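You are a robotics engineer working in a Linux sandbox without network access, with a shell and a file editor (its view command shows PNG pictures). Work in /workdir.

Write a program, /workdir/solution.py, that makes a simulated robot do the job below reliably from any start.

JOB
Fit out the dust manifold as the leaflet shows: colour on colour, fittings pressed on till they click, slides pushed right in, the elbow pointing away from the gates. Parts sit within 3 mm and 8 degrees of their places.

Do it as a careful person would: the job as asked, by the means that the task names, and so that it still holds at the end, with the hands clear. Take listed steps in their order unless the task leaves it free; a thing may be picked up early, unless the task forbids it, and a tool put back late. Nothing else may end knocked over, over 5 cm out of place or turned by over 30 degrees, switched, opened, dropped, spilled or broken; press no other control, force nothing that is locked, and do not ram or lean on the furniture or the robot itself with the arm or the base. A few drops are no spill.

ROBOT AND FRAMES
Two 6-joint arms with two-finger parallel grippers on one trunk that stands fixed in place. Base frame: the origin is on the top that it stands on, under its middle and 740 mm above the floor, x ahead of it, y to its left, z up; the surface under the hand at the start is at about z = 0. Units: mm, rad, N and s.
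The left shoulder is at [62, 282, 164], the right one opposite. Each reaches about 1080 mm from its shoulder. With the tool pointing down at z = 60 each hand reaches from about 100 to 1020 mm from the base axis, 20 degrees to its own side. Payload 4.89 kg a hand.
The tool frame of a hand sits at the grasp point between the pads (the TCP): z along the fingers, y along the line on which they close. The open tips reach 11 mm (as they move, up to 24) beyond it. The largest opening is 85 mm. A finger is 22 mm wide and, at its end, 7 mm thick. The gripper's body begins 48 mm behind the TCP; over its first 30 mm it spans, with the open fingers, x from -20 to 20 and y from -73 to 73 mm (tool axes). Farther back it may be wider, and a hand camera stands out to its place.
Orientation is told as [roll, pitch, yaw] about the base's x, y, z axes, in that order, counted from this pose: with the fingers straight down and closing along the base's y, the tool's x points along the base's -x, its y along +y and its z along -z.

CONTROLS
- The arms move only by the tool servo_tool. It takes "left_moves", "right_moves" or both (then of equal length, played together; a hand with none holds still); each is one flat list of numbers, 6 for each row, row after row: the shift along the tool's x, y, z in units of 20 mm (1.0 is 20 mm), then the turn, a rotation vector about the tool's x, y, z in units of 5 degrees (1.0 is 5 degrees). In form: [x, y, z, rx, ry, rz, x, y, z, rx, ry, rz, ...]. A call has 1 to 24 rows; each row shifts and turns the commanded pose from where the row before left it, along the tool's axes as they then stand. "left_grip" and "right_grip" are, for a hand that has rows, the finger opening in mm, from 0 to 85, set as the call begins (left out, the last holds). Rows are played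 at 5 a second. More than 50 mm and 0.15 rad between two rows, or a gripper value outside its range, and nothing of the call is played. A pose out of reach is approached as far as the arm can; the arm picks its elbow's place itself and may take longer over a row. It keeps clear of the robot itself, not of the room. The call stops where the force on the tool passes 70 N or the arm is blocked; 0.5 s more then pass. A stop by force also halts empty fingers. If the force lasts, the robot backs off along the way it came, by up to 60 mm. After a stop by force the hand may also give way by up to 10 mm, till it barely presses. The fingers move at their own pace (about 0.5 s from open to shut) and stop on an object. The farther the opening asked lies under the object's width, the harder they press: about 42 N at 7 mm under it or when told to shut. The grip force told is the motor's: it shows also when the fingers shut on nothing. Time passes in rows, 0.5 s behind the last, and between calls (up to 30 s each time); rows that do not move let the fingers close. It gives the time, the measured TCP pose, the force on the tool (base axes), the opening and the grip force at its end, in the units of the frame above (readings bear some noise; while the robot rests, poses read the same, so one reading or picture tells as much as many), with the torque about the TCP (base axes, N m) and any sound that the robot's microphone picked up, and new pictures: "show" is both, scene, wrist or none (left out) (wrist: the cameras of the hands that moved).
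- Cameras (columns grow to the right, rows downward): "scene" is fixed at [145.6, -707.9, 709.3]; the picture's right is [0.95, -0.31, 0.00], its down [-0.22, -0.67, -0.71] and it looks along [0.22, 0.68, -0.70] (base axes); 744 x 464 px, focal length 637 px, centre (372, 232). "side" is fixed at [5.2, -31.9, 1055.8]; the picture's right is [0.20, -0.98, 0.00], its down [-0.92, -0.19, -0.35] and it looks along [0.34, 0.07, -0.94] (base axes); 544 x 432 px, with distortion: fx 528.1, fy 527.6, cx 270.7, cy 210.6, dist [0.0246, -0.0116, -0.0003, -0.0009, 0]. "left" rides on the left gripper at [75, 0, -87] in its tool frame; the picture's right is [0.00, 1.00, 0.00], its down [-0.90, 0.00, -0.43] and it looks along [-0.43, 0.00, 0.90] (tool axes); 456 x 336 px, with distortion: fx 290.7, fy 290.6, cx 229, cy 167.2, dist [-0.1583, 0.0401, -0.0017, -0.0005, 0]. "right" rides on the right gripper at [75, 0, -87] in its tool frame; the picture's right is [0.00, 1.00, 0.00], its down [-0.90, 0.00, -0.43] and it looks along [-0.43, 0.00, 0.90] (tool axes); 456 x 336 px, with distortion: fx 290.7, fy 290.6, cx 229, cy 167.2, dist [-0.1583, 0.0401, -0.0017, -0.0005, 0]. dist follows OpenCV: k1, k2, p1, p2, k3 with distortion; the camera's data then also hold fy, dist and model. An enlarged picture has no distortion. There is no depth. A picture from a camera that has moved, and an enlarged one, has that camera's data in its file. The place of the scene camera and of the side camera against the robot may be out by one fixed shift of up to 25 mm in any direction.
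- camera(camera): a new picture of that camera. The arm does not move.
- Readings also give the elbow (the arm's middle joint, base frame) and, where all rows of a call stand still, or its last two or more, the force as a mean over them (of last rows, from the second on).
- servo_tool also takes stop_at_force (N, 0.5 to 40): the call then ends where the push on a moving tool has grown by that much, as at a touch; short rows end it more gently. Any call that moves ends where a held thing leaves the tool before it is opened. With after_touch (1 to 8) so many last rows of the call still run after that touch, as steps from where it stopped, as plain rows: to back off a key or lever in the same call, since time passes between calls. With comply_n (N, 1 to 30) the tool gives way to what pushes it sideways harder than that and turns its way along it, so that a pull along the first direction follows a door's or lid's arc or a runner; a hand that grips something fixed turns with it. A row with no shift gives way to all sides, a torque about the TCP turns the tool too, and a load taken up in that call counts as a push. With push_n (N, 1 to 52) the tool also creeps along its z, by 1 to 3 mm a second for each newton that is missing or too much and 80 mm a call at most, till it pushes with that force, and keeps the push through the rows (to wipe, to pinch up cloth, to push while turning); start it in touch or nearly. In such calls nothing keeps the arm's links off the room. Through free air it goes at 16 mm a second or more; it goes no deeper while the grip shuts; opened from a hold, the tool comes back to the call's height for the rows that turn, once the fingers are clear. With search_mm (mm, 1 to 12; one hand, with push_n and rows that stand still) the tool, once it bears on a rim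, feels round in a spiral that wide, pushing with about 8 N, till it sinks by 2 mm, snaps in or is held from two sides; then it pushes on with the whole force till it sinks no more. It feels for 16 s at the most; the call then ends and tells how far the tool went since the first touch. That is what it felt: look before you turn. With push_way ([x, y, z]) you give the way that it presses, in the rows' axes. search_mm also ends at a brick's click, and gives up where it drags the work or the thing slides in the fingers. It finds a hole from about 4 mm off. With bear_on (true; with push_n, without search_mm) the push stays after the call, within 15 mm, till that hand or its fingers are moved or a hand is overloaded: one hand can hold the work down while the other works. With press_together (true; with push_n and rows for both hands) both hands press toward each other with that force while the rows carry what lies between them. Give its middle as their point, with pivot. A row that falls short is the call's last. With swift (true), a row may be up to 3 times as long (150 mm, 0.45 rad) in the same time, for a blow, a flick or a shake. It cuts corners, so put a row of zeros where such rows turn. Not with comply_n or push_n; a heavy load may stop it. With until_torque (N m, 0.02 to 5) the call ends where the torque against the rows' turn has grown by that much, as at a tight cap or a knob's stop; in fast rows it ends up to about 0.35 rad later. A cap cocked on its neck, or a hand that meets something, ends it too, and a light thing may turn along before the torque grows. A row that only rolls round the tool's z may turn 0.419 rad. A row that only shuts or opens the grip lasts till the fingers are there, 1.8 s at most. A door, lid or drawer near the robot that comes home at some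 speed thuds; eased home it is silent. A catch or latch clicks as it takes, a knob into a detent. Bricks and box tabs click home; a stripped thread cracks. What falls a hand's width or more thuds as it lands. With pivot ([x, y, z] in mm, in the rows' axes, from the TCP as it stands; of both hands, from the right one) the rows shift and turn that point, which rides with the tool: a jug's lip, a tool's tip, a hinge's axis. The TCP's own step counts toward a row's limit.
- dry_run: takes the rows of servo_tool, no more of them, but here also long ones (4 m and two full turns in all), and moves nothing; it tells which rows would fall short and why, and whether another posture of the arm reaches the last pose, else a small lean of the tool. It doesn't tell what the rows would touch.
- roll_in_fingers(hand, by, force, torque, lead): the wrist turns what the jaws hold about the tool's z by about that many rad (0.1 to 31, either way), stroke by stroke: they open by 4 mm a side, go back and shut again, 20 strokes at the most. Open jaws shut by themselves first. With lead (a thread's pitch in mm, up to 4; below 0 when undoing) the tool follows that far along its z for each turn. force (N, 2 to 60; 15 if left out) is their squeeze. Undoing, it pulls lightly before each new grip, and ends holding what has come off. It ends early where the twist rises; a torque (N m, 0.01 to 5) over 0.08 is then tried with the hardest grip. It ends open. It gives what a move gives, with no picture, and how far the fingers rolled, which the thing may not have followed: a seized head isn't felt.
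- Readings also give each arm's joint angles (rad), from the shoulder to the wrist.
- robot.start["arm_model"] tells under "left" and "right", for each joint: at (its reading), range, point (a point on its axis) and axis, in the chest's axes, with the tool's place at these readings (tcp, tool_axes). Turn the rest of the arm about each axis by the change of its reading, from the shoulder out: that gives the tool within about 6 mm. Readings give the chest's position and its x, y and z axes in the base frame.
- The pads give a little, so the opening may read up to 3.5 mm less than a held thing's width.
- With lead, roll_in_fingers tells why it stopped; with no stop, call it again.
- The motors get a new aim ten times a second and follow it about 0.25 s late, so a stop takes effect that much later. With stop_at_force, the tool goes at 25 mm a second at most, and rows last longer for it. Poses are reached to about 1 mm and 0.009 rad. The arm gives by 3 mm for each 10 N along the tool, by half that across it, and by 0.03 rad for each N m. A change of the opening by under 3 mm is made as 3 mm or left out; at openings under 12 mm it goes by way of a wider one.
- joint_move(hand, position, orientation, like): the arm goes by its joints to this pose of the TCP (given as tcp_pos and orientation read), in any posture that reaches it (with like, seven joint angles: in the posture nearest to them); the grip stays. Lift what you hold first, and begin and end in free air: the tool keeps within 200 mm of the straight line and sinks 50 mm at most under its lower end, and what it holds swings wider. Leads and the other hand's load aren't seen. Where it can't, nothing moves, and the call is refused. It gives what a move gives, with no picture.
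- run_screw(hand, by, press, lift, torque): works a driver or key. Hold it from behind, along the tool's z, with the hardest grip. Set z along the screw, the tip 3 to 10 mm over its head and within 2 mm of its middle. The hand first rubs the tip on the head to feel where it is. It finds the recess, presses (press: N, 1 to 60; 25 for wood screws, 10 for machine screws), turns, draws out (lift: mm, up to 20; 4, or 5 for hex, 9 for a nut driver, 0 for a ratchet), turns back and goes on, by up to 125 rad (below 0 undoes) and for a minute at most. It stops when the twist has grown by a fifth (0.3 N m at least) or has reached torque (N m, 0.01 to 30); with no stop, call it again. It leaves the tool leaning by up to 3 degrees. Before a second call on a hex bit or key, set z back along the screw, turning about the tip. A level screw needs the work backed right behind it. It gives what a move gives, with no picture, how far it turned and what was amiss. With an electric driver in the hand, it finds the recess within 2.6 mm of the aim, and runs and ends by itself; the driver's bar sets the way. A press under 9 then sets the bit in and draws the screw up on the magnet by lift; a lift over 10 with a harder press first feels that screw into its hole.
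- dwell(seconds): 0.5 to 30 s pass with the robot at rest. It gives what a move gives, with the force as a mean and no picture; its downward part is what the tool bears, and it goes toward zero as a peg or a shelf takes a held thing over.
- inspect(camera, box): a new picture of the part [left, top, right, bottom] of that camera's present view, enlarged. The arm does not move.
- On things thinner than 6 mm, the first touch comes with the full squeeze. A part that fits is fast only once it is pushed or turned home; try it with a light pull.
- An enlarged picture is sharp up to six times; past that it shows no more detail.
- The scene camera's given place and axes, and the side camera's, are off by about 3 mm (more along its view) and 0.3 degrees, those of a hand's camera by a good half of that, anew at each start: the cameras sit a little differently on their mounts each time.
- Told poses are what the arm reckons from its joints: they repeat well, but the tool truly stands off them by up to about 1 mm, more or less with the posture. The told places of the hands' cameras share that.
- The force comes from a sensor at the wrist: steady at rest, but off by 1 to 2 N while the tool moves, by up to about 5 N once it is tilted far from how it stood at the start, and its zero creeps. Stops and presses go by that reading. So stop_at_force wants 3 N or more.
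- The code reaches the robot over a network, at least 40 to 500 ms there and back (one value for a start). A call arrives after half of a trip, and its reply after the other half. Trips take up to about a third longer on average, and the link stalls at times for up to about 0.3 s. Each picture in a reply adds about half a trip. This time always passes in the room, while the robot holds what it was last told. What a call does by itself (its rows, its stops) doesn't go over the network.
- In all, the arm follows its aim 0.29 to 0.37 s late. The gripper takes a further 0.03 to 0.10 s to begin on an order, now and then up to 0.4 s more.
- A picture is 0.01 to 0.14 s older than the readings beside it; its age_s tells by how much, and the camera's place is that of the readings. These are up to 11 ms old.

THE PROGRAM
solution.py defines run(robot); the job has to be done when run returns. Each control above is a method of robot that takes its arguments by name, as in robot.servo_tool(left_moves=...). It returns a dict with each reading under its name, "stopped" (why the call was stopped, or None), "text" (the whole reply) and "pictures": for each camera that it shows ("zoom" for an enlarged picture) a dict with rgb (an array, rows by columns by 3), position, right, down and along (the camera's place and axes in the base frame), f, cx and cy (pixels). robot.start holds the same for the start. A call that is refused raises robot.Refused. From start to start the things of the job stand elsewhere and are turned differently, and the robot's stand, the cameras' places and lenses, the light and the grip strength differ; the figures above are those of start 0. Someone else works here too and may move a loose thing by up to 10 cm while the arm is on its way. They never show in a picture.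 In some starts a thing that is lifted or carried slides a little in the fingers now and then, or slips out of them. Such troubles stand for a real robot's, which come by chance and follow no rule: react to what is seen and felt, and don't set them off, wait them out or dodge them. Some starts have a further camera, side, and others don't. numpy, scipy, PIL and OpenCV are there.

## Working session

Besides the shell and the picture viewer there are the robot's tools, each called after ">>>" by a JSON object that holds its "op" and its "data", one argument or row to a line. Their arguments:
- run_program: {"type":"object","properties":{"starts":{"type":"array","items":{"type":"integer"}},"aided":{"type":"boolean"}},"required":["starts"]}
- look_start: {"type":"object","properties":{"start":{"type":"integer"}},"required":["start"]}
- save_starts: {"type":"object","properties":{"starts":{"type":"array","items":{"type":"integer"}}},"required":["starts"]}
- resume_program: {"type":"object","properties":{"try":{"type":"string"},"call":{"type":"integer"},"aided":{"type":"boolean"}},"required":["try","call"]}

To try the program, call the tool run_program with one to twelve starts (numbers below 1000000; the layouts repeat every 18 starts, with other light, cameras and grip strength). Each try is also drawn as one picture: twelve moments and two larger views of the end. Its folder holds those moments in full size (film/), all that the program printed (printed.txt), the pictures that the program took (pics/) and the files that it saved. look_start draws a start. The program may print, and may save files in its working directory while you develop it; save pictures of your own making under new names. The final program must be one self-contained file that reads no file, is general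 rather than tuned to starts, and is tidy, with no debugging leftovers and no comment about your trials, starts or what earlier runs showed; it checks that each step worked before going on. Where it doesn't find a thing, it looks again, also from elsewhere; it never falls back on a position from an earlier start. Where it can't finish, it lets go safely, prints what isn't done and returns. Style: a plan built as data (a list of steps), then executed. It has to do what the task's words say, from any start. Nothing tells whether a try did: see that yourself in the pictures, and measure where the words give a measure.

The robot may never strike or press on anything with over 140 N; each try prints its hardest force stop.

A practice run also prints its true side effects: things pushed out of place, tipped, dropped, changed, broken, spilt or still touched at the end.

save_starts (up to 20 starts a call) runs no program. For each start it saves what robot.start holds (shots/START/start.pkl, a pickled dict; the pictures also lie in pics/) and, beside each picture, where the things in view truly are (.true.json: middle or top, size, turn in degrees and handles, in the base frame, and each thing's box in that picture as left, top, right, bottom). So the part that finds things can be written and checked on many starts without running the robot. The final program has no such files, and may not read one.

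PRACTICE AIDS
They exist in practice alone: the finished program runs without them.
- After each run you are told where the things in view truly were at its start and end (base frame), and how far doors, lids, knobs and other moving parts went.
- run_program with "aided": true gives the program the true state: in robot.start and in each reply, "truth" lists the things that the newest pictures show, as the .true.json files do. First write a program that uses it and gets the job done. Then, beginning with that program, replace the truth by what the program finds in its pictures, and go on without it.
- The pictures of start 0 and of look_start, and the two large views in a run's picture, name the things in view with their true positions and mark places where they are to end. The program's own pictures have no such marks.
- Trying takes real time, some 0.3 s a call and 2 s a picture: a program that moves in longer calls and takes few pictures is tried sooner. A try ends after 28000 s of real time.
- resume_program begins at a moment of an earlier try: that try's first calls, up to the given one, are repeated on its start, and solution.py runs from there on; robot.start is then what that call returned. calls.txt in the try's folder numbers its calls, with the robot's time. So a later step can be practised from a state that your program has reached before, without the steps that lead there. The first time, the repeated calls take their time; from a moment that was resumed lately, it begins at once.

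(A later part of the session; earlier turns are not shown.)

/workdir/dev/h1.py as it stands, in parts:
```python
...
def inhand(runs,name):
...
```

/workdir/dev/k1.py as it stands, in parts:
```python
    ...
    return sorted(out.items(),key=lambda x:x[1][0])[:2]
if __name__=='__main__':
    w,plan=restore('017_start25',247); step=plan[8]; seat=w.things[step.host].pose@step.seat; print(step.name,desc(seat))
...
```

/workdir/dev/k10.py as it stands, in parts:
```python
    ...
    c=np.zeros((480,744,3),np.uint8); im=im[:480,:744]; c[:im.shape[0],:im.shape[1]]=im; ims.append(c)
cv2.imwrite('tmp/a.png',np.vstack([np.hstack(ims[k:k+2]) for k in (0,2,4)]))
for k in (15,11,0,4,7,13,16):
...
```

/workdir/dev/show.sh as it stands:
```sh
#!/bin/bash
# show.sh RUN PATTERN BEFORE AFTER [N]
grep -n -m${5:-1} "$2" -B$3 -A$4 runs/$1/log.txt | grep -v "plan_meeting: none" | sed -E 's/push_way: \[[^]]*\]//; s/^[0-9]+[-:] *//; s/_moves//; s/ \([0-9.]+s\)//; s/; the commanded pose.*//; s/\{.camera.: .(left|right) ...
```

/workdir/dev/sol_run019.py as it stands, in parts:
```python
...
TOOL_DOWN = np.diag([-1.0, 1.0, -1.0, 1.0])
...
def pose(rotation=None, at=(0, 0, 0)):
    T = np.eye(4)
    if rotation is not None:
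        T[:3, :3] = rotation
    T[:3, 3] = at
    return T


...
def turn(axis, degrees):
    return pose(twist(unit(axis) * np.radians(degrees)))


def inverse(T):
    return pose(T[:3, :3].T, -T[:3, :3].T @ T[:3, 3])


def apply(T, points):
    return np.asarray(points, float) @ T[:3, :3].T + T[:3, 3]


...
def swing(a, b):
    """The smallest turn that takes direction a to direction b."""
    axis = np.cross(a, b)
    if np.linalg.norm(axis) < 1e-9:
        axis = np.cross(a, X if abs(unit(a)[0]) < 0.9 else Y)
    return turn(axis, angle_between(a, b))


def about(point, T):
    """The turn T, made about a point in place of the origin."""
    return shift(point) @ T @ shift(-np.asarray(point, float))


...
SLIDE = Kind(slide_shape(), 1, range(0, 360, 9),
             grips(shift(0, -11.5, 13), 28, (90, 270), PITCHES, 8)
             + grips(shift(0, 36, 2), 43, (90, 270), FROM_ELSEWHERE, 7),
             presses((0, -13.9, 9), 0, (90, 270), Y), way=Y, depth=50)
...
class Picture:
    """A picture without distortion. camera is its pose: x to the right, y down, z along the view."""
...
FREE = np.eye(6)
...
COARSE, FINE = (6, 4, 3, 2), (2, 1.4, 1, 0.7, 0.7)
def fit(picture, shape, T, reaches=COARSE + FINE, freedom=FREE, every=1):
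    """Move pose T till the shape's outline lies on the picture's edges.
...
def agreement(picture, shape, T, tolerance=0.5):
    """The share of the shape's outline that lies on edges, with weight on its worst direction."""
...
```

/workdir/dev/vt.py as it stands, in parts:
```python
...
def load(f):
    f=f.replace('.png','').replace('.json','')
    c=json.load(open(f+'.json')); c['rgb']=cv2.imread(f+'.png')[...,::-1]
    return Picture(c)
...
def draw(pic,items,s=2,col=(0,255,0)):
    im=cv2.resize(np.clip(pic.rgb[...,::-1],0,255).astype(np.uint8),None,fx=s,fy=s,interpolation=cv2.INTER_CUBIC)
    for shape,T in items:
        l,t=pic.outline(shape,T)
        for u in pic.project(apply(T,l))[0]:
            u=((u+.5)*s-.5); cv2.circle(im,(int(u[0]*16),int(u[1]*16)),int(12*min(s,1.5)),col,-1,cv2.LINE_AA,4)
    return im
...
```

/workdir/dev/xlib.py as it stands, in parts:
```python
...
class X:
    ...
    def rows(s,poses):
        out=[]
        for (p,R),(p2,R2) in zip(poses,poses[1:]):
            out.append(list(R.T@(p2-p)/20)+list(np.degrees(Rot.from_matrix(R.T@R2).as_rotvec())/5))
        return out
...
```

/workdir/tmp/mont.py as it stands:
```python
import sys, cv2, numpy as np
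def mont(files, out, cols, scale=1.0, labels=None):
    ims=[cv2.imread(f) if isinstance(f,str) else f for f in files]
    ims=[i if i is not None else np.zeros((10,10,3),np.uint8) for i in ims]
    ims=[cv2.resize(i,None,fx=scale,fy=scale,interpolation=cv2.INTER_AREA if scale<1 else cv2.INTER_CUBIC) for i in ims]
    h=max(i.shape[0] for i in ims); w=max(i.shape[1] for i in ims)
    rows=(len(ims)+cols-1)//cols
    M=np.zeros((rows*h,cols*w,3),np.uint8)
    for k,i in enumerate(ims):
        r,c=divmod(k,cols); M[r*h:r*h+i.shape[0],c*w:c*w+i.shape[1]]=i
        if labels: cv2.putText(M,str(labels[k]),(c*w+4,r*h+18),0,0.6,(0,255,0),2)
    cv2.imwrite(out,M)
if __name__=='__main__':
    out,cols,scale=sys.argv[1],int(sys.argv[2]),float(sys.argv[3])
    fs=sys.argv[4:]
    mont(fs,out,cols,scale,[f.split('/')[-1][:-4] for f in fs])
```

```bash
cd /workdir
export OMP_NUM_THREADS=1 OPENBLAS_NUM_THREADS=1; cat > dev/h2.py <<'E'
import sys; sys.path.insert(0,'dev')
from h1 import *
np.set_printoptions(suppress=True,precision=1,linewidth=200,sign=' ',floatmode='fixed')
runs=[os.path.basename(r) for r in sorted(glob.glob('runs/01[79]_*'))]
D=inhand(runs,'slide')
pickle.dump([{k:v for k,v in d.items() if k!='p'}|{'p':d['p'].__dict__} for d in D],open('tmp/inhand_slides.pkl','wb'))
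for d in D:
    G=inverse(d['tool'])@d['P']; away=G[0,1]<0
    if away or d['s']<0.7: print(d['run'][4:],d['n'],'AWAY' if away else '',d['line'][10:].split('(')[0])
print(len(D))
E
python dev/h2.py
```

```text
start20 252  slide 2 0.69 [ 413.9 -272.1   74.4] yaw 101.1 tilt 17.3 moved [-0.7  0.4 -0.1] 0.6deg 
start20 255  slide 2 0.62 [362.  -64.6 166.4] yaw 125.5 tilt 0.3 moved [-0.  -0.3 -0. ] 0.1deg 
start20 273 AWAY slide 3 0.44 [ 277.9 -291.1   79.5] yaw 1.6 tilt 14.2 moved [-0.3  1.8 -2.6] 1.4deg 
start20 276 AWAY slide 3 0.46 [ 277.5 -292.   141.4] yaw 1.4 tilt 15.4 moved [-0.4  0.9 -1.5] 0.5deg 
start25 183 AWAY slide 2 0.68 [ 166.7 -217.4   86.9] yaw -90.9 tilt 1.0 moved [-0.2 -1.6  0.4] 1.4deg 
start25 186 AWAY slide 2 0.70 [220.2  48.  166.2] yaw -143.8 tilt 1.4 moved [0.4 1.  0. ] 2.4deg 
start25 227 AWAY slide 3 0.47 [ 282.3 -194.7   84.4] yaw -133.2 tilt 17.8 moved [-0.2 -1.7 -0.3] 3.2deg 
start25 230 AWAY slide 3 0.59 [ 281.3 -193.8  145.5] yaw -132.0 tilt 16.8 moved [-0.9 -0.8  0.9] 1.0deg 
start25 233 AWAY slide 3 0.67 [166.8 -48.8 166.3] yaw -145.0 tilt 1.7 moved [ 0.5  0.1 -0.4] 1.6deg 
start25 277  slide 1 0.69 [ 460.1 -241.6  130.2] yaw 119.6 tilt 0.4 moved [-0.1  0.5 -0.4] 0.1deg 
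start25 297  slide 1 0.69 [ 460.2 -240.3  129.5] yaw 120.3 tilt 0.5 moved [ 0.2  0.4 -0.2] 0.8deg 
start26 248 AWAY slide 2 0.57 [ 404.6 -229.    76.6] yaw 164.6 tilt 21.1 moved [ 0.1 -0.1 -0.2] 1.5deg 
start26 251 AWAY slide 2 0.62 [ 279.2 -218.8  164.9] yaw -85.9 tilt 0.4 moved [ 0.8  0.7 -0.5] 0.3deg 
start29 215 AWAY slide 1 0.64 [ 429.2 -213.7   90.6] yaw -90.1 tilt 33.0 moved [-13.4   1.1   4.6] 33.3deg 
start29 218 AWAY slide 1 0.65 [ 429.3 -213.9  150.5] yaw -91.0 tilt 33.0 moved [ 0.  -0.1 -0. ] 1.0deg 
start33 279  slide 1 0.69 [ 166.4 -312.5   87.8] yaw -91.1 tilt 0.6 moved [ 1.6  1.  -0.2] 1.1deg 
start34 235 AWAY slide 3 0.70 [ 366.1 -249.1   86.7] yaw -63.6 tilt 13.8 moved [-1.1  0.8  0.6] 0.6deg 
start34 238 AWAY slide 3 0.65 [326.1  15.8 166.6] yaw -116.9 tilt 1.1 moved [0.4 0.3 0.1] 1.7deg 
start34 241 AWAY slide 3 0.66 [298.1 124.6  78.8] yaw -117.4 tilt 3.4 moved [-2.6  2.1 -7.8] 3.7deg 
start34 260 AWAY slide 3 0.62 [302.4 121.6 146.6] yaw -119.1 tilt 3.2 moved [ 2.4 -1.8  7.8] 3.3deg 
start34 263 AWAY slide 3 0.67 [408.9 166.6 165.7] yaw -118.3 tilt 1.2 moved [-0.4 -0.   0.2] 1.1deg 
start34 266 AWAY slide 3 0.68 [301.  122.3  86.4] yaw -118.2 tilt 0.2 moved [ 0.3 -0.2 -0.2] 0.0deg 
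start35 201 AWAY slide 3 0.68 [ 255.9 -250.7   74.3] yaw -95.1 tilt 14.6 moved [-0.3  2.9  0. ] 2.9deg 
start35 204 AWAY slide 3 0.70 [254.5  -8.3 166.9] yaw 179.5 tilt 1.3 moved [0.9 0.1 0.2] 2.9deg 
start35 207 AWAY slide 3 0.70 [342.6  65.4  86.8] yaw 177.5 tilt 0.4 moved [-0.   0.1  0.1] 0.1deg 
start35 229 AWAY slide 3 0.65 [251.6 -31.  180. ] yaw 176.5 tilt 20.1 moved [ 1.2  7.  13.3] 20.4deg 
start35 232 AWAY slide 3 0.70 [342.8  64.   87.3] yaw 176.6 tilt 0.3 moved [0.  0.1 0.1] 0.1deg 
start35 275  slide 2 0.64 [331.    0.1 166.3] yaw 176.6 tilt 0.3 moved [-0.  -0.2  0.1] 0.4deg 
start35 278  slide 2 0.65 [248.2  69.3  86.3] yaw 176.5 tilt 0.4 moved [ 0.   0.1 -0.1] 0.5deg 
start35 295 AWAY slide 1 0.46 [ 168.6 -306.8   80.9] yaw -89.4 tilt 7.5 moved [ 1.5  4.8 -6.7] 7.9deg 
start35 298 AWAY slide 1 0.72 [ 167.6 -308.9  147.4] yaw -92.1 tilt 1.2 moved [-0.3  2.5  0.2] 2.2deg 
start35 301 AWAY slide 1 0.78 [ 63.5 -46.6 166. ] yaw 176.3 tilt 0.3 moved [ 0.   0.  -0.1] 0.5deg 
start35 304 AWAY slide 1 0.67 [165.1  72.7  86.7] yaw 177.0 tilt 0.8 moved [-0.3 -0.2 -0.9] 0.9deg 
start43 192 AWAY slide 2 0.71 [ 166.6 -213.5   87.8] yaw -90.8 tilt 0.3 moved [-0.5  0.6 -0. ] 0.9deg 
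start43 195 AWAY slide 2 0.63 [221.9  51.1 165.3] yaw -145.5 tilt 0.5 moved [ 0.1 -0.1  0.1] 0.6deg 
start43 198 AWAY slide 2 0.69 [249.3 159.6  87.4] yaw -145.4 tilt 0.8 moved [ 0.2  0.3 -0.1] 1.2deg 
start43 217 AWAY slide 2 0.68 [248.6 159.7 138.6] yaw -146.3 tilt 0.4 moved [-0.  -0.1 -0.1] 0.2deg 
start43 220 AWAY slide 2 0.67 [362.6 147.4 166.7] yaw -145.8 tilt 0.5 moved [-0.1  0.3  0.3] 0.5deg 
start43 223 AWAY slide 2 0.70 [250.8 157.6  86.4] yaw -146.9 tilt 0.5 moved [ 0.1 -0.2 -0.2] 0.5deg 
start43 256 AWAY slide 2 0.71 [399.6 180.3  70.8] yaw 179.7 tilt 0.1 moved [0.9 0.3 0.1] 0.6deg 
start43 259 AWAY slide 2 0.67 [364.3 141.6 166.6] yaw -146.7 tilt 0.3 moved [ 0.1 -0.1 -0. ] 0.6deg 
start43 262 AWAY slide 2 0.69 [251.6 158.3  86.6] yaw -146.3 tilt 0.4 moved [-0.  -0.1 -0.1] 0.5deg 
start43 286 AWAY slide 3 0.49 [ 283.6 -191.5   85.3] yaw -132.0 tilt 15.0 moved [0.5 1.  0.2] 1.5deg 
start43 289 AWAY slide 3 0.46 [176.3 -45.5 167.1] yaw -145.3 tilt 0.3 moved [-0.1  0.1  0.2] 0.5deg 
start43 291 AWAY slide 3 0.48 [176.3 -45.6 167. ] yaw -145.4 tilt 0.1 moved [-0.1  0.1  0.2] 0.3deg 
start43 294 AWAY slide 3 0.45 [173.7 -43.3 166.5] yaw -146.7 tilt 0.3 moved [ 0.1 -0.  -0.2] 0.3deg 
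start43 360  slide 3 0.63 [ 339.5 -124.2   70.1] yaw -120.2 tilt 0.4 moved [-1.1 -1.5  0. ] 0.8deg 
179
```

```bash
cd /workdir && export OMP_NUM_THREADS=1 OPENBLAS_NUM_THREADS=1; cat > dev/h3.py <<'E'
import sys; sys.path.insert(0,'dev')
from vt import *
np.set_printoptions(suppress=True,precision=1,linewidth=200,sign=' ',floatmode='fixed')
def slides():
    D=pickle.load(open('tmp/inhand_slides.pkl','rb'))
    for d in D: p=Picture.__new__(Picture); p.__dict__=d['p']; d['p']=p; d['id']=(int(d['run'].split('start')[1]),d['n'])
    return D
if __name__=='__main__':
    want=[(34,238),(34,241),(29,215),(35,229),(35,295),(43,289),(20,273),(25,227)]; D={d['id']:d for d in slides()}; ims=[]
    for k in want:
        d=D[k]; im=cv2.resize(draw(d['p'],[],2),(620,457))[:,85:-85].copy(); cv2.putText(im,str(k),(5,25),0,.8,(0,255,255),2); ims.append(im)
    cv2.imwrite('tmp/a.png',np.vstack([np.hstack(ims[k:k+4]) for k in (0,4)]))
E
python dev/h3.py
```

```text
(no output)
```

View /workdir/tmp/a.png

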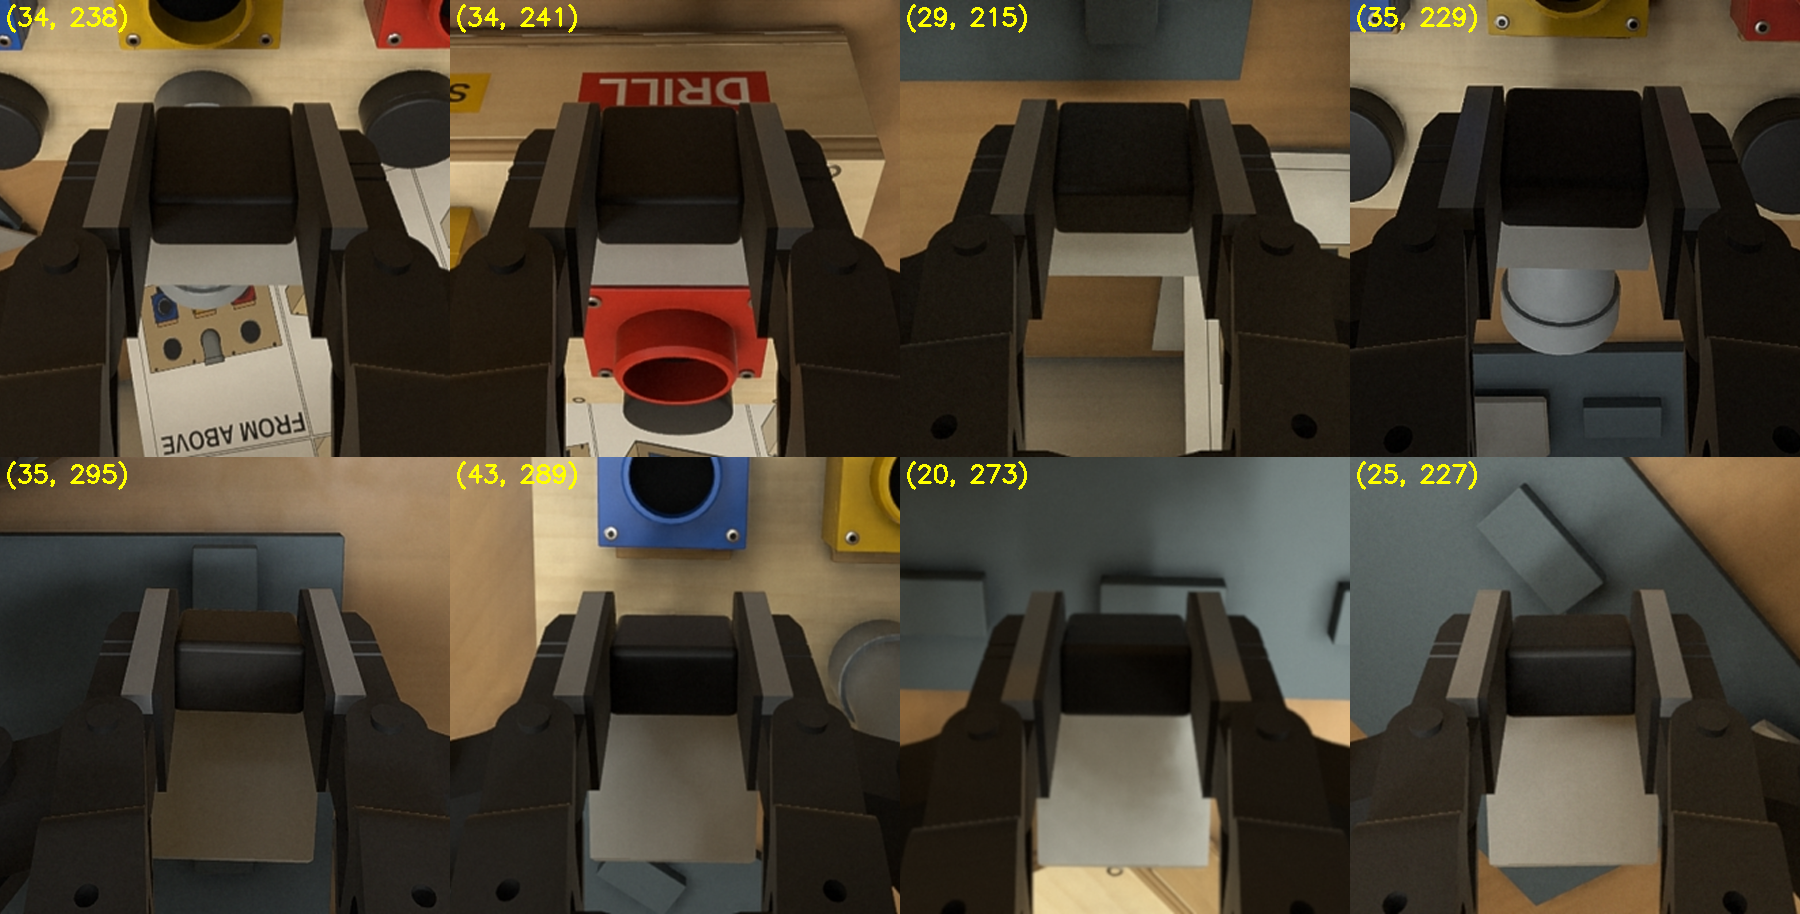

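```bash
cd /workdir && export OMP_NUM_THREADS=1 OPENBLAS_NUM_THREADS=1; cat > dev/h4.py <<'E'
import sys; sys.path.insert(0,'dev')
from h3 import *
D=slides(); rows=[]
def square(T,tool): 
    y=tool[:3,1]*np.sign(tool[:3,1]@T[:3,0]); return about(apply(T,(0,-6,12)),swing(T[:3,0],y))@T
prev=None
for d in D:
    tool=d['tool']; P=d['P']; G=inverse(tool)@P; away=G[0,1]<0
    # the log lacks the tilt's direction: take it from the tool
    best=None
    for pitch in (-30,-15,0,15,30):
        for s in (90,-90):
            R=tool@turn(Y,pitch)@inverse(TOOL_DOWN)@turn(Z,s); T=pose(R[:3,:3],P[:3,3])
            if T[:3,0]@P[:3,0]<.8: continue
            T=fit(d['p'],SLIDE.shape,T,(3,2,1.4,1,.7,.5)); a=agreement(d['p'],SLIDE.shape,T)-.02*np.linalg.norm(T[:3,3]-P[:3,3])
            if best is None or a>best[0]: best=a,T
    T=best[1]; fr=np.column_stack([FREE[:,:3],np.r_[0,0,0,tool[:3,1]]])
    C=fit(d['p'],SLIDE.shape,square(T,tool),FINE+(.5,),fr)
    g=inverse(tool)@T; c=inverse(tool)@C; f=lambda g:np.r_[apply(g,(0,53,2)),np.degrees(np.arctan2(g[2,1],abs(g[0,1]))),np.degrees(g[[0,2],0])*np.sign(g[1,0])]
    rows.append((d['id'],away,agreement(d['p'],SLIDE.shape,T),agreement(d['p'],SLIDE.shape,C),f(g),f(c)))
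pickle.dump(rows,open('tmp/rows.pkl','wb'))
for away in (False,True):
    R=[r for r in rows if r[1]==away]; print(away,len(R),'score',np.mean([r[2] for r in R]).round(3),np.mean([r[3] for r in R]).round(3),'skew mean',np.median([r[4][4:] for r in R],0),'mad',np.median(np.abs([r[4][4:] for r in R]),0),'90%',np.percentile(np.abs([r[4][4:] for r in R]),90,0))
    for k in (4,5):
        dif=np.array([np.abs(a[k]-b[k]) for a,b in zip(R,R[1:]) if a[0][0]==b[0][0] and b[0][1]-a[0][1]==3]); print('  repeat',k,len(dif),np.median(dif,0).round(2).tolist(),np.percentile(dif,85,0).round(2).tolist())
for r in rows:
    if r[1]: print(r[0],round(r[2],2),round(r[3],2),r[4],r[5][:4])
E
python dev/h4.py
```

```text
False 140 score 0.837 0.768 skew mean [ 0.2  0.0] mad [ 0.5  0.3] 90% [ 1.0  0.8]
  repeat 4 74 [0.26, 0.24, 0.26, 0.12, 0.06, 0.14] [0.55, 0.67, 0.51, 0.31, 0.17, 0.38]
  repeat 5 74 [0.26, 0.24, 0.25, 0.2, 0.0, 0.0] [0.57, 0.65, 0.59, 0.38, 0.0, 0.0]
True 39 score 0.602 0.567 skew mean [-0.4 -0.5] mad [ 0.8  1.1] 90% [ 1.5  2.5]
  repeat 4 24 [0.47, 0.96, 0.8, 0.54, 0.47, 0.96] [2.86, 2.46, 1.97, 1.67, 1.17, 1.87]
  repeat 5 24 [0.5, 0.47, 0.61, 0.32, 0.0, 0.0] [1.85, 0.86, 2.83, 2.04, 0.0, 0.0]
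(20, 273) 0.4 0.44 [-67.5   0.5  16.3 -14.0   0.6  -1.6] [-67.6   0.2  16.5 -13.8]
(20, 276) 0.41 0.41 [-66.6  -1.9  15.1 -14.6  -3.0   3.5] [-67.1   0.3  16.1 -14.3]
(25, 183) 0.68 0.62 [-59.6  -2.6  45.6  15.1  -0.9   1.2] [-59.6  -1.1  45.6  15.1]
(25, 186) 0.68 0.66 [-59.2  -0.1  44.8  14.4   0.7  -0.2] [-59.2  -0.9  44.9  14.5]
(25, 227) 0.36 0.35 [-60.6  -3.2  50.0  30.5  -0.6   2.5] [-60.7  -0.7  50.6  30.8]
(25, 230) 0.58 0.62 [-64.9  -0.8  12.4 -14.9   0.3   0.9] [-64.6  -1.2  11.8 -15.1]
(25, 233) 0.69 0.54 [-64.8   0.1  12.0 -15.2   1.2  -0.4] [-65.9  -1.0  14.1 -14.2]
(26, 248) 0.57 0.3 [-65.6  -0.9  12.7 -15.1  -1.2  -0.1] [-65.7   0.4  12.9 -14.9]
(26, 251) 0.6 0.51 [-66.7  -0.4  13.5 -14.7  -1.2  -0.1] [-66.6   1.0  13.4 -14.6]
(29, 215) 0.52 0.52 [-44.7  -0.2  36.9  20.9  -1.4   2.2] [-44.7   2.6  36.9  20.9]
(29, 218) 0.57 0.59 [-53.0   1.1  38.3  14.9  -0.5  -0.2] [-53.0   1.5  38.3  15.0]
(34, 235) 0.7 0.69 [-59.5   2.2  45.8  15.0   0.8  -0.9] [-59.5   1.0  45.8  15.0]
(34, 238) 0.6 0.62 [-60.0   4.1  44.2  14.5   1.5  -1.6] [-60.0   1.8  44.2  14.5]
(34, 241) 0.62 0.49 [-55.8   4.3  56.6  16.5   1.1  -2.6] [-55.7   1.7  56.9  16.9]
(34, 260) 0.61 0.66 [-59.6   3.2  45.2  14.6   0.8  -2.0] [-59.5   1.5  45.6  15.0]
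(34, 263) 0.69 0.71 [-59.3   2.1  44.4  14.2   0.8  -1.0] [-59.2   0.9  45.2  14.9]
(34, 266) 0.67 0.68 [-60.0   2.8  45.5  15.0   0.9  -1.0] [-60.0   1.4  45.5  15.0]
(35, 201) 0.69 0.65 [-59.4   3.4  45.2  14.6  -0.8  -1.4] [-59.7   3.4  46.0  14.9]
(35, 204) 0.69 0.66 [-59.1   3.5  44.9  14.7  -0.8  -1.5] [-59.2   3.5  45.3  14.8]
(35, 207) 0.68 0.66 [-59.3   3.8  45.4  15.2  -0.8  -1.4] [-59.1   3.8  44.9  14.9]
(35, 229) 0.63 0.62 [-58.9   3.9  45.0  14.8  -0.6  -1.1] [-59.0   3.9  45.6  15.0]
(35, 232) 0.7 0.71 [-58.5   3.5  45.0  14.8  -0.5  -0.9] [-58.3   3.5  45.3  15.1]
(35, 295) 0.56 0.52 [-61.7   3.7   0.9 -32.6   0.5  -3.4] [-62.0   3.9   1.4 -32.8]
(35, 298) 0.57 0.54 [-60.1   2.6  -1.3 -32.6   0.2  -3.8] [-62.2   3.0   1.9 -32.7]
(35, 301) 0.67 0.63 [-64.1   3.5  12.1 -15.1  -0.4  -0.9] [-64.1   3.9  12.1 -15.1]
(35, 304) 0.69 0.65 [-64.4   3.1  12.0 -15.0  -0.4  -0.5] [-63.8   3.5  10.9 -15.4]
(43, 192) 0.71 0.65 [-58.8   1.7  45.9  15.4   0.2  -1.3] [-58.9   0.9  45.8  15.2]
(43, 195) 0.63 0.59 [-59.3  -1.8  45.8  14.8  -0.9   0.2] [-59.2  -0.8  46.3  15.2]
(43, 198) 0.65 0.63 [-58.9   0.7  46.2  15.3   0.6  -1.5] [-58.8  -0.5  45.9  15.1]
(43, 217) 0.63 0.64 [-58.7  -0.4  45.7  14.8   0.1  -0.6] [-58.6  -0.8  45.8  15.0]
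(43, 220) 0.66 0.62 [-58.4  -1.9  45.9  15.5  -0.8   0.3] [-58.5  -0.9  45.2  14.9]
(43, 223) 0.56 0.55 [-58.9   0.8  46.0  15.2   0.4  -1.7] [-58.8  -0.4  46.0  15.3]
(43, 256) 0.7 0.64 [-59.6  -0.1  45.0  14.8   0.8  -0.1] [-59.5  -0.8  45.7  15.3]
(43, 259) 0.5 0.49 [-59.5   1.2  46.0  15.4   0.9  -0.2] [-59.5   0.2  45.9  15.3]
(43, 262) 0.6 0.55 [-59.4   0.9  45.9  15.3   0.6  -0.0] [-59.5   0.3  45.9  15.3]
(43, 286) 0.48 0.39 [-65.3  -0.7  12.7 -14.8  -1.7   1.4] [-65.3  -0.1  12.7 -14.7]
(43, 289) 0.48 0.34 [-65.7  -1.2  13.4 -14.3  -1.9   2.1] [-65.8   0.4  13.7 -14.2]
(43, 291) 0.5 0.44 [-66.0  -0.9  13.8 -14.1  -1.6   1.7] [-66.7   0.6  15.3 -13.6]
(43, 294) 0.54 0.52 [-65.0  -0.2  12.1 -15.3  -0.8   0.2] [-65.0   0.6  12.1 -15.2]
```

```bash
cd /workdir && W=190 dev/show.sh 019_start43 "no way to pass" 12 2 1; echo; W=190 dev/show.sh 019_start35 "did not close" 12 1 1; echo; W=190 dev/show.sh 019_start33 "did not close" 8 10 1; echo; W=190 dev/show.sh 019_start29 "met something" 7 12 1
```

```text
> choose_grasp: slide 1 left pitch 15 w 28 cost 777 [ 0. -6.6 31.1] yaw 90.0 tilt 165.0
#306 t477.9 {left: 2, left_grip: 41.0} -> [430.8, -202.6, 71.4] [0.044, 0.082, 0.129] F[-0.1, 0.4, -0.1] gap 40.7 
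#307 t480.2 {left: 4, stop_at_force: 7} -> [426.5, -201.0, 32.5] [0.044, 0.092, 0.129] F[0.2, -0.1, 0.1] gap 40.7 
#308 t481.4 {left: 1, left_grip: 0.0} -> [426.5, -201.0, 32.6] [0.044, 0.092, 0.129] F[0.5, 0.1, 0.8] gap 27.9 
#309 t482.9 {left: 4} -> [426.5, -201.0, 102.4] [0.051, 0.089, 0.129] F[-0.5, 0.2, -0.9] gap 27.9 
#310 pic90 inspect left 
> refit: slide 1 0.71 [ 409.9 -201. 75.5] yaw 97.6 tilt 20.2 moved [-0.5 0.4 -0.3] 0.7deg
yellow gate's slide: no way to pass the slide 1 on
#311 t485.3 {seconds: 1.5} -> [128.0, -808.5, 260.1] [-0.003, 0.003, -1.738] F[0.3, -0.2, -0.3] gap 57.5 
#312 t488.4 {left: 5, stop_at_force: 15} -> [426.5, -200.8, 162.6] [0.051, 0.089, 0.129] F[-0.7, 0.3, -0.8] gap 27.9 

> recognise: elbow 0.47 [220.1 88.4 0.8] yaw 1.0 tilt 3.7
> choose_grasp: slide 1 left pitch 15 w 28 cost 1591 [ -0. -16.4 31.1] yaw 90.0 tilt 165.0
#331 t530.4 {left: 24} -> [220.6, 135.5, 111.5] [-0.012, 0.101, 1.459] F[0.0, 0.7, 0.0] gap 41.7 
#332 t531.5 {left: 1} -> [219.5, 138.1, 105.6] [0.0, 0.117, 1.59] F[0.3, 0.4, 0.5] gap 41.7 
#333 pic94 inspect left 
> recognise: slide 1 0.82 [215.5 120.3 7.8] yaw -179.1 tilt 8.5
> refit: slide 1 0.78 [215.8 119.8 10.1] yaw -179.0 tilt 12.8 moved [-4.7 0.1 2.2] 4.9deg
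> choose_grasp: slide 1 left pitch 15 w 28 cost 523 [ -0. -16.4 31.1] yaw 90.0 tilt 165.0
#334 t533.3 {left: 2, left_grip: 41.0} -> [214.0, 136.7, 80.8] [-0.01, 0.11, 1.587] F[-0.2, 1.3, 0.1] gap 41.7 
#335 t535.6 {left: 5, stop_at_force: 7} -> [215.0, 131.5, 41.4] [-0.005, 0.117, 1.586] F[0.3, 1.3, 0.8] gap 41.7 
#336 t536.8 {left: 1, left_grip: 0.0} -> [215.2, 131.4, 41.4] [0.0, 0.115, 1.586] F[0.2, 1.3, 0.8] gap 0.0 
#337 t538.0 {left: 1, left_grip: 41.0} -> [215.2, 131.4, 41.4] [0.0, 0.115, 1.586] F[-0.1, 1.3, 0.8] gap 41.1 
blue gate's slide: the fingers did not close on the slide 1
#338 t540.0 {seconds: 1.5} -> [-166.3, -741.8, 259.9] [0.0, -0.003, -2.529] F[-0.1, -1.1, -0.7] gap 52.5 

> recognise: cap 2 0.81 [ 315.6 -401.5 11.4] yaw 8.1 tilt 2.5
> refit: cap 2 0.79 [ 315.7 -401.1 11.5] yaw -11.7 tilt 2.5 moved [-0.2 -0.4 1.8] 1.0deg
> choose_grasp: cap 2 right pitch 15 w 44 cost 689 [ 4.7 -2.7 29.1] yaw 150.0 tilt 165.0
#55 t122.7 {right: 2, right_grip: 57.0} -> [324.7, -410.4, 79.9] [0.009, 0.22, -0.724] F[-0.4, 0.2, -0.1] gap 57.2 
#56 t125.2 {right: 5, stop_at_force: 7} -> [319.5, -405.7, 48.1] [0.011, 0.213, -0.733] F[0.1, -0.1, 1.2] gap 57.2 ["stopped in row 5 (right hand): touch
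#57 t126.3 {right: 1} -> [319.1, -405.5, 49.1] [0.009, 0.213, -0.733] F[-0.2, -0.2, -0.1] gap 57.2 
#58 t128.0 {right: 1, right_grip: 0.0} -> [320.6, -406.2, 52.1] [0.012, 0.209, -0.731] F[1.1, 1.7, 9.3] gap 0.0 
#59 t130.6 {right: 1, right_grip: 57.0} -> [320.5, -406.2, 52.4] [0.012, 0.209, -0.731] F[-0.2, -0.2, 0.6] gap 56.8 
left cap: the fingers did not close on the cap 2
#60 t132.8 {seconds: 1.5} -> [320.5, -406.2, 52.4] [0.012, 0.209, -0.731] F[0.1, 0.0, 0.4] gap 56.8 
#61 t136.2 {right: 6, stop_at_force: 15} -> [328.7, -415.1, 107.8] [0.012, 0.216, -0.731] F[0.3, 0.4, -0.1] gap 56.8 
== STEP left cap
> choose_grasp: cap 2 right pitch 15 w 44 cost 826 [ 5.4 0. 29.1] yaw 180.0 tilt 165.0
#62 t138.9 {right: 4} -> [333.6, -404.1, 104.0] [-0.015, 0.218, -0.211] F[0.0, 0.3, 0.0] gap 56.8 
#63 pic32 inspect right 
> recognise: cap 2 0.71 [ 331.2 -393.3 11. ] yaw -2.5 tilt 2.5
> refit: cap 2 0.12 [ 323.2 -402.4 13.8] yaw -11.4 tilt 5.2 moved [ 7.6 -0.9 2.5] 2.8deg
> choose_grasp: cap 2 right pitch 0 w 44 cost 570 [ 0. 0. 27.] yaw 180.0 tilt 180.0
#64 t141.9 {right: 3, right_grip: 57.0} -> [328.5, -393.0, 78.1] [0.001, -0.042, -0.216] F[0.2, -0.7, 0.0] gap 56.8 

#63 t118.3 {right: 12} -> [286.0, -285.3, 96.8] [0.014, -0.225, -1.576] F[1.1, 1.1, 0.0] gap 56.7 
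#64 pic32 inspect right 
> recognise: cap 1 0.69 [ 288.6 -305.9 8. ] yaw 0.5 tilt 0.6
> refit: cap 1 0.72 [ 288.6 -306. 7.9] yaw -0.4 tilt 0.6 moved [ 0.7 -0.6 2.2] 2.3deg
> choose_grasp: cap 1 right pitch 15 w 44 cost 766 [ 0. 5.4 29.1] yaw 90.0 tilt 165.0
#65 t120.3 {right: 2, right_grip: 57.0} -> [287.6, -290.6, 76.2] [0.012, -0.265, -1.564] F[0.9, 0.6, -0.1] gap 56.7 
#66 t122.6 {right: 5, stop_at_force: 7} -> [288.4, -298.1, 45.1] [0.016, -0.265, -1.564] F[-0.2, 0.4, 3.6] gap 56.7 ["stopped in row 5 (right hand): touch
right cap: the fingers met something beside the cap 1
#67 t124.6 {seconds: 1.5} -> [288.5, -298.1, 45.2] [0.016, -0.265, -1.564] F[0.5, 0.4, 1.9] gap 56.7 
#68 t127.7 {right: 6, stop_at_force: 15} -> [286.6, -281.9, 102.5] [0.014, -0.265, -1.564] F[1.1, 0.5, -0.5] gap 56.7 
== STEP right cap
> choose_grasp: cap 1 right pitch 15 w 44 cost 893 [ 2.7 4.7 29.1] yaw 60.0 tilt 165.0
#69 t129.8 {right: 4} -> [299.3, -286.1, 100.5] [0.01, -0.262, -2.089] F[0.9, 0.6, -0.4] gap 56.7 
#70 pic33 inspect right 
> recognise: cap 1 0.11 [ 297.7 -310.8 10.2] yaw -0.8 tilt 5.4
> refit: cap 1 0.12 [ 297.5 -311.4 9.5] yaw 0.3 tilt 5.6 moved [ 8.9 -5.4 1.5] 6.0deg
right cap: the cap 1 is not where it was
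#71 t132.5 {seconds: 1.5} -> [299.2, -286.1, 100.5] [0.011, -0.262, -2.087] F[1.0, 0.7, -0.4] gap 56.7 
#72 t135.5 {right: 6, stop_at_force: 15} -> [306.4, -272.7, 157.9] [0.011, -0.262, -2.087] F[0.6, 0.8, -1.0] gap 56.7 
== STEP right cap
```

```bash
cd /workdir && W=170 dev/show.sh 019_start30 "not in its place" 42 22 1
```

```text
> refit: elbow 0.71 [ 428.3 -411.8 22.7] yaw -63.1 tilt 75.5 moved [ 1.1 -1.5 -0. ] 0.8deg
> choose_grasp: elbow right pitch 30 w 44 cost 1880 [ 9. -9. 31.] yaw -45.0 tilt 150.0
#105 t227.6 {right: 2, right_grip: 57.0} -> [450.5, -359.1, 68.9] [-0.48, 0.719, 0.56] F[0.6, 0.8, 1.3] gap 56.8 
#106 t230.1 {right: 5, stop_at_force: 7} -> [438.9, -386.7, 42.5] [-0.48, 0.721, 0.56] F[0.0, 0.8, 2.6] gap 56.8 
#107 t232.3 {right: 1, right_grip: 0.0} -> [439.1, -386.6, 42.9] [-0.484, 0.717, 0.558] F[0.9, 0.7, 2.7] gap 44.0 
#108 t234.1 {right: 4} -> [439.1, -386.5, 112.4] [-0.484, 0.717, 0.558] F[0.5, 0.3, 0.7] gap 44.0 
#109 pic53 inspect right 
> refit: elbow 0.70 [ 426.2 -410.8 91.7] yaw -59.4 tilt 77.3 moved [-2. 0.2 -0. ] 4.5deg
#110 t239.9 {right: 19} -> [355.9, 114.2, 180.9] [-0.047, -0.567, 2.52] F[0.4, -0.3, -0.3] gap 44.0 
#111 pic54 camera right 
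> refit: base 0.71 [287.9 20.9 -1.4] yaw 11.0 tilt 0.0 moved [ 0.1 -3.8 -0.7] 0.0deg
#112 pic55 inspect right 
> refit: elbow 0.73 [343. 123. 149.3] yaw 13.3 tilt 2.3 moved [-0.7 0.7 -0.1] 3.2deg
#113 t242.7 {right: 3} -> [289.0, 59.6, 180.9] [-0.044, -0.525, 2.473] F[0.9, -0.4, -0.6] gap 44.0 
#114 t244.5 {right: 4} -> [290.3, 59.6, 117.2] [-0.04, -0.527, 2.482] F[0.9, -0.9, -0.8] gap 44.0 
#115 pic56 inspect right 
> refit: elbow 0.72 [278.3 68.1 85.5] yaw 12.7 tilt 0.4 moved [ 0.1 -0. -0.1] 1.4deg
#116 t246.4 {right: 1} -> [290.8, 58.5, 109.2] [-0.043, -0.534, 2.451] F[1.0, -0.7, -0.4] gap 44.0 
#117 t247.5 {right: 1} -> [289.0, 59.5, 110.1] [-0.043, -0.534, 2.451] F[1.4, -0.9, -0.6] gap 44.0 
#118 t250.7 {right: 11, push_n: 7.4, } -> [289.8, 59.9, 94.2] [-0.047, -0.536, 2.452] F[1.7, -0.2, 7.5] gap 44.0 
#119 t252.7 {right: 5, push_n: 15.4, } -> [290.3, 59.9, 93.9] [-0.049, -0.543, 2.454] F[-0.4, -0.6, 15.0] gap 44.0 
#120 t254.7 {right: 5, push_n: 21.4, } -> [290.4, 59.5, 92.7] [-0.049, -0.544, 2.454] F[-0.1, -2.5, 20.6] gap 44.0 [heard: snap]
#121 t256.5 {right: 4, push_n: 1.4, } -> [290.3, 59.5, 92.8] [-0.049, -0.536, 2.452] F[4.2, 1.1, 1.3] gap 44.0 
#122 t258.2 {right: 1, right_grip: 57.0} -> [290.3, 59.6, 92.8] [-0.049, -0.537, 2.452] F[0.7, 0.1, -0.5] gap 56.8 
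#123 t260.0 {right: 4} -> [312.7, 36.1, 147.1] [-0.043, -0.536, 2.456] F[0.2, -0.1, -0.6] gap 56.8 
#124 pic57 inspect right 
> refit: elbow 0.75 [279.5 68. 61.6] yaw 3.4 tilt 0.0 moved [ 0.7 -0.1 1. ] 7.6deg
#125 t264.0 {right: 10} -> [241.0, 65.4, 221.6] [0.007, 0.265, -2.794] F[0.5, -0.5, 0.1] gap 56.8 
#126 pic58 camera right 
> refit: base 0.76 [290. 22. 0.6] yaw 10.8 tilt 0.0 moved [2.2 1. 2. ] 0.1deg
#127 pic59 inspect right 
> refit: elbow 0.63 [280.9 69.5 64.4] yaw 2.0 tilt 0.0 moved [-0.1 0.4 1.8] 8.8deg
#128 t267.0 {right: 1} -> [244.4, 66.8, 223.4] [-0.007, 0.265, -2.789] F[0.5, -0.7, 0.1] gap 56.8 
#129 pic60 camera right 
> refit: base 0.78 [289.9 22. 0.7] yaw 10.8 tilt 0.0 moved [-0.2 0. 0.2] 0.0deg
#130 pic61 inspect right 
> refit: elbow 0.64 [280.8 69.5 64.5] yaw 1.8 tilt 0.0 moved [-0. 0.4 1.7] 9.0deg
#131 t270.0 {right: 1} -> [242.8, 66.4, 223.2] [0.0, 0.259, -2.789] F[-0.1, -0.8, 0.7] gap 56.8 
#132 pic62 camera right 
> refit: base 0.78 [289.9 22. 0.6] yaw 10.8 tilt 0.0 moved [ 0.1 -0.1 -0.1] 0.0deg
#133 pic63 inspect right 
> refit: elbow 0.63 [280.9 69.4 64.4] yaw 1.9 tilt 0.0 moved [0. 0.3 1.8] 9.0deg
elbow: the elbow is not in its place
#134 t273.9 {seconds: 1.5} -> [243.1, 66.5, 223.2] [0.0, 0.259, -2.789] F[0.0, -0.8, 0.6] gap 56.8 
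== STEP elbow
#135 t275.6 {right: 2} -> [250.9, 69.0, 296.0] [0.003, 0.266, -2.794] F[-0.1, -0.3, 0.6] gap 56.8 
#136 pic64 camera right 
#137 pic65 inspect right 
> recognise: slide 3 0.27 [278.3 103.5 76.7] yaw -178.0 tilt 4.3
> recognise: cap 2 0.20 [284.3 82.6 81.9] yaw -2.5 tilt 15.4
> recognise: elbow 0.64 [281. 68.9 63.7] yaw 2.1 tilt 0.4
> choose_grasp: elbow right pitch 0 w 44 cost 883 [ 0. 0. 28.5] yaw -75.0 tilt 180.0
#138 t288.1 {right: 13} -> [282.0, 70.5, 157.3] [0.005, 0.0, 1.864] F[1.1, -0.1, 1.0] gap 56.8 
#139 pic66 inspect right 
> recognise: elbow 0.71 [278.4 67.7 62.9] yaw 2.5 tilt 0.6
> refit: elbow 0.69 [278.4 67.9 62.9] yaw 2.4 tilt 0.2 moved [-2.7 -1.1 -0.8] 0.6deg
> choose_grasp: elbow right pitch 0 w 44 cost 375 [ 0. 0. 28.5] yaw -75.0 tilt 180.0
#140 t292.3 {right: 2, right_grip: 57.0} -> [278.9, 68.3, 132.0] [0.005, 0.012, 1.874] F[1.0, -0.4, 1.0] gap 56.8 
#141 t294.9 {right: 5, stop_at_force: 7} -> [278.0, 67.9, 91.9] [0.005, 0.012, 1.874] F[0.9, 0.2, 0.8] gap 56.8 
#142 t296.9 {right: 1, right_grip: 0.0} -> [278.9, 68.2, 92.8] [0.005, 0.011, 1.876] F[1.8, 2.3, 2.8] gap 44.0 
#143 t298.7 {right: 4} -> [277.8, 67.5, 161.8] [0.003, 0.012, 1.876] F[0.5, -0.1, 0.4] gap 44.0 [heard: pop]
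#144 pic67 inspect right 
> refit: elbow 0.74 [276.7 66.7 131.1] yaw 2.6 tilt 0.7 moved [-0.8 -0.8 -0.3] 0.3deg
#145 t300.7 {right: 2} -> [190.7, 60.8, 180.4] [-0.002, -0.002, 2.026] F[0.9, -0.4, 0.4] gap 43.6 
#146 pic68 camera right 
```

```bash
cd /workdir && W=170 dev/show.sh 019_start31 "not in its place" 42 16 1
```

```text
#94 t189.0 {left: 2, left_grip: 57.0} -> [372.4, 62.5, 282.0] [-1.063, 0.73, -0.07] F[3.3, -0.7, 2.6] gap 57.2 
#95 t191.7 {left: 5, stop_at_force: 7} -> [356.8, 28.0, 265.9] [-1.063, 0.73, -0.07] F[3.4, -0.8, 2.5] gap 57.2 
#96 t193.7 {left: 1, left_grip: 0.0} -> [356.9, 28.4, 266.4] [-1.063, 0.726, -0.066] F[5.2, -1.4, 3.5] gap 43.9 
#97 t195.1 {right: 1, right_grip: 56.2} -> [353.2, -6.6, 263.8] [1.098, -0.147, 0.494] F[0.3, -3.0, 2.8] gap 56.4 
#98 t196.8 {right: 4} -> [376.3, -59.2, 293.2] [1.098, -0.147, 0.493] F[0.3, -2.5, 2.0] gap 56.4 
#99 pic41 inspect left 
> refit: elbow 0.70 [338.8 -0.4 255.7] yaw -36.5 tilt 91.4 moved [-0.7 -0.7 -1. ] 6.1deg
#100 t202.8 {right: 22} -> [126.1, -807.3, 260.5] [0.007, -0.002, -1.747] F[-0.2, 0.0, 0.2] gap 56.4 
#101 t207.5 {left: 18} -> [292.4, -52.4, 181.7] [0.014, -0.524, 0.794] F[-1.3, -0.4, -1.7] gap 43.9 
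#102 pic42 camera left 
> refit: base 0.78 [326.1 -93.1 0.6] yaw -82.8 tilt 0.0 moved [-2. 1. 0.9] 0.1deg
#103 pic43 inspect left 
> refit: elbow 0.70 [299.5 -42.4 150.1] yaw -80.5 tilt 2.5 moved [-0.9 -0.8 0.3] 3.5deg
#104 t210.6 {left: 3} -> [366.0, -97.1, 181.3] [0.003, -0.564, 0.755] F[-1.6, 0.0, -0.9] gap 43.9 
#105 t212.4 {left: 4} -> [363.9, -97.1, 119.4] [0.007, -0.564, 0.756] F[-1.9, -0.7, -0.6] gap 43.9 
#106 pic44 inspect left 
> refit: elbow 0.71 [372.6 -86.6 88.5] yaw -82.8 tilt 0.1 moved [0.1 0.1 0. ] 0.1deg
#107 t214.3 {left: 1} -> [365.2, -97.7, 111.3] [0.005, -0.564, 0.756] F[-1.4, -0.4, -0.9] gap 43.9 
#108 t215.4 {left: 1} -> [365.1, -97.7, 111.4] [0.005, -0.564, 0.756] F[-1.0, -0.5, -1.1] gap 43.9 
#109 t218.6 {left: 11, push_n: 6.9, } -> [365.0, -97.9, 95.0] [0.007, -0.576, 0.756] F[-2.1, 0.7, 6.7] gap 43.9 
#110 t220.6 {left: 5, push_n: 14.9, } -> [364.9, -97.9, 94.7] [0.002, -0.579, 0.759] F[-2.0, 0.0, 15.3] gap 43.9 
#111 t222.6 {left: 5, push_n: 20.9, } -> [365.0, -97.7, 93.6] [0.003, -0.585, 0.757] F[-5.2, 6.1, 21.8] gap 43.9 [heard: snap]
#112 t224.3 {left: 4, push_n: 1.0, } -> [365.0, -97.6, 93.8] [0.004, -0.576, 0.757] F[-2.6, 0.6, 2.1] gap 43.9 
#113 t225.7 {left: 1, left_grip: 56.9} -> [365.3, -97.0, 93.2] [0.009, -0.569, 0.756] F[-1.7, -0.4, -0.6] gap 56.8 
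#114 t227.5 {left: 4} -> [339.6, -121.4, 147.3] [0.007, -0.569, 0.756] F[-1.6, -0.8, -1.7] gap 56.8 
#115 pic45 inspect left 
> refit: elbow 0.67 [373.1 -87.7 63.6] yaw -90.7 tilt 0.0 moved [-0.6 -0.5 1. ] 7.8deg
#116 t231.2 {left: 7} -> [413.9, -61.5, 222.1] [-0.005, 0.262, 0.696] F[1.3, -1.0, 0.0] gap 56.8 
#117 pic46 camera left 
> refit: base 0.79 [326.1 -93.1 -0.1] yaw -82.9 tilt 0.0 moved [-0. -0. -0.7] 0.1deg
#118 pic47 inspect left 
> refit: elbow 0.73 [373.6 -87.4 62.7] yaw -91.7 tilt 0.0 moved [-0.1 -0.1 0.9] 8.8deg
#119 t234.1 {left: 1} -> [414.3, -61.5, 221.9] [0.0, 0.269, 0.698] F[1.1, -0.6, 0.0] gap 56.8 
#120 pic48 camera left 
> refit: base 0.80 [326.3 -93.2 -0.2] yaw -82.9 tilt 0.0 moved [ 0.2 -0.1 -0. ] 0.0deg
#121 pic49 inspect left 
> refit: elbow 0.74 [373.8 -87.3 62.6] yaw -91.7 tilt 0.0 moved [-0.1 -0.1 0.8] 8.8deg
#122 t237.0 {left: 1} -> [414.1, -61.4, 222.8] [-0.001, 0.267, 0.696] F[0.7, -0.9, 0.2] gap 56.8 
#123 pic50 camera left 
> refit: base 0.80 [326.4 -93.2 -0.2] yaw -82.9 tilt 0.0 moved [ 0.1 -0. -0. ] 0.0deg
#124 pic51 inspect left 
> refit: elbow 0.74 [373.9 -87.3 62.7] yaw -91.7 tilt 0.0 moved [-0.1 -0. 0.8] 8.8deg
elbow: the elbow is not in its place
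#125 t240.8 {seconds: 1.5} -> [126.5, -807.3, 260.6] [0.002, -0.004, -1.747] F[0.1, 0.6, 0.5] gap 56.4 
== STEP elbow
#126 t242.9 {left: 4} -> [375.4, 10.8, 278.8] [-0.347, 0.255, 0.356] F[1.9, -1.3, 1.6] gap 56.8 
#127 pic52 camera left 
#128 pic53 inspect left 
> recognise: slide 3 0.18 [376.3 -95.3 77.5] yaw -101.2 tilt 15.9
> recognise: cap 2 0.20 [400.8 -93.6 79.2] yaw -11.6 tilt 28.2
> recognise: elbow 0.71 [374.4 -86.9 63. ] yaw -91.8 tilt 0.5
> choose_grasp: elbow left pitch 0 w 44 cost 695 [ 0. 0. 28.5] yaw -90.0 tilt 180.0
#129 t253.0 {left: 5} -> [373.8, -87.1, 157.8] [-0.001, -0.009, -0.031] F[0.4, -0.4, -0.2] gap 56.8 
#130 pic54 inspect left 
> recognise: elbow 0.66 [374.5 -87.1 63.2] yaw -91.7 tilt 0.6
> refit: elbow 0.65 [374.5 -87.1 63.2] yaw -91.7 tilt 0.6 moved [ 0.1 -0.2 0.3] 0.2deg
> choose_grasp: elbow left pitch 0 w 44 cost 371 [ 0. 0. 28.5] yaw -90.0 tilt 180.0
#131 t257.1 {left: 2, left_grip: 57.0} -> [374.1, -87.3, 132.3] [0.003, -0.012, -0.031] F[0.2, -0.5, 0.3] gap 56.8 
#132 t259.6 {left: 5, stop_at_force: 7} -> [374.4, -87.6, 91.8] [0.003, -0.012, -0.031] F[0.3, -0.3, 0.1] gap 56.8 
```

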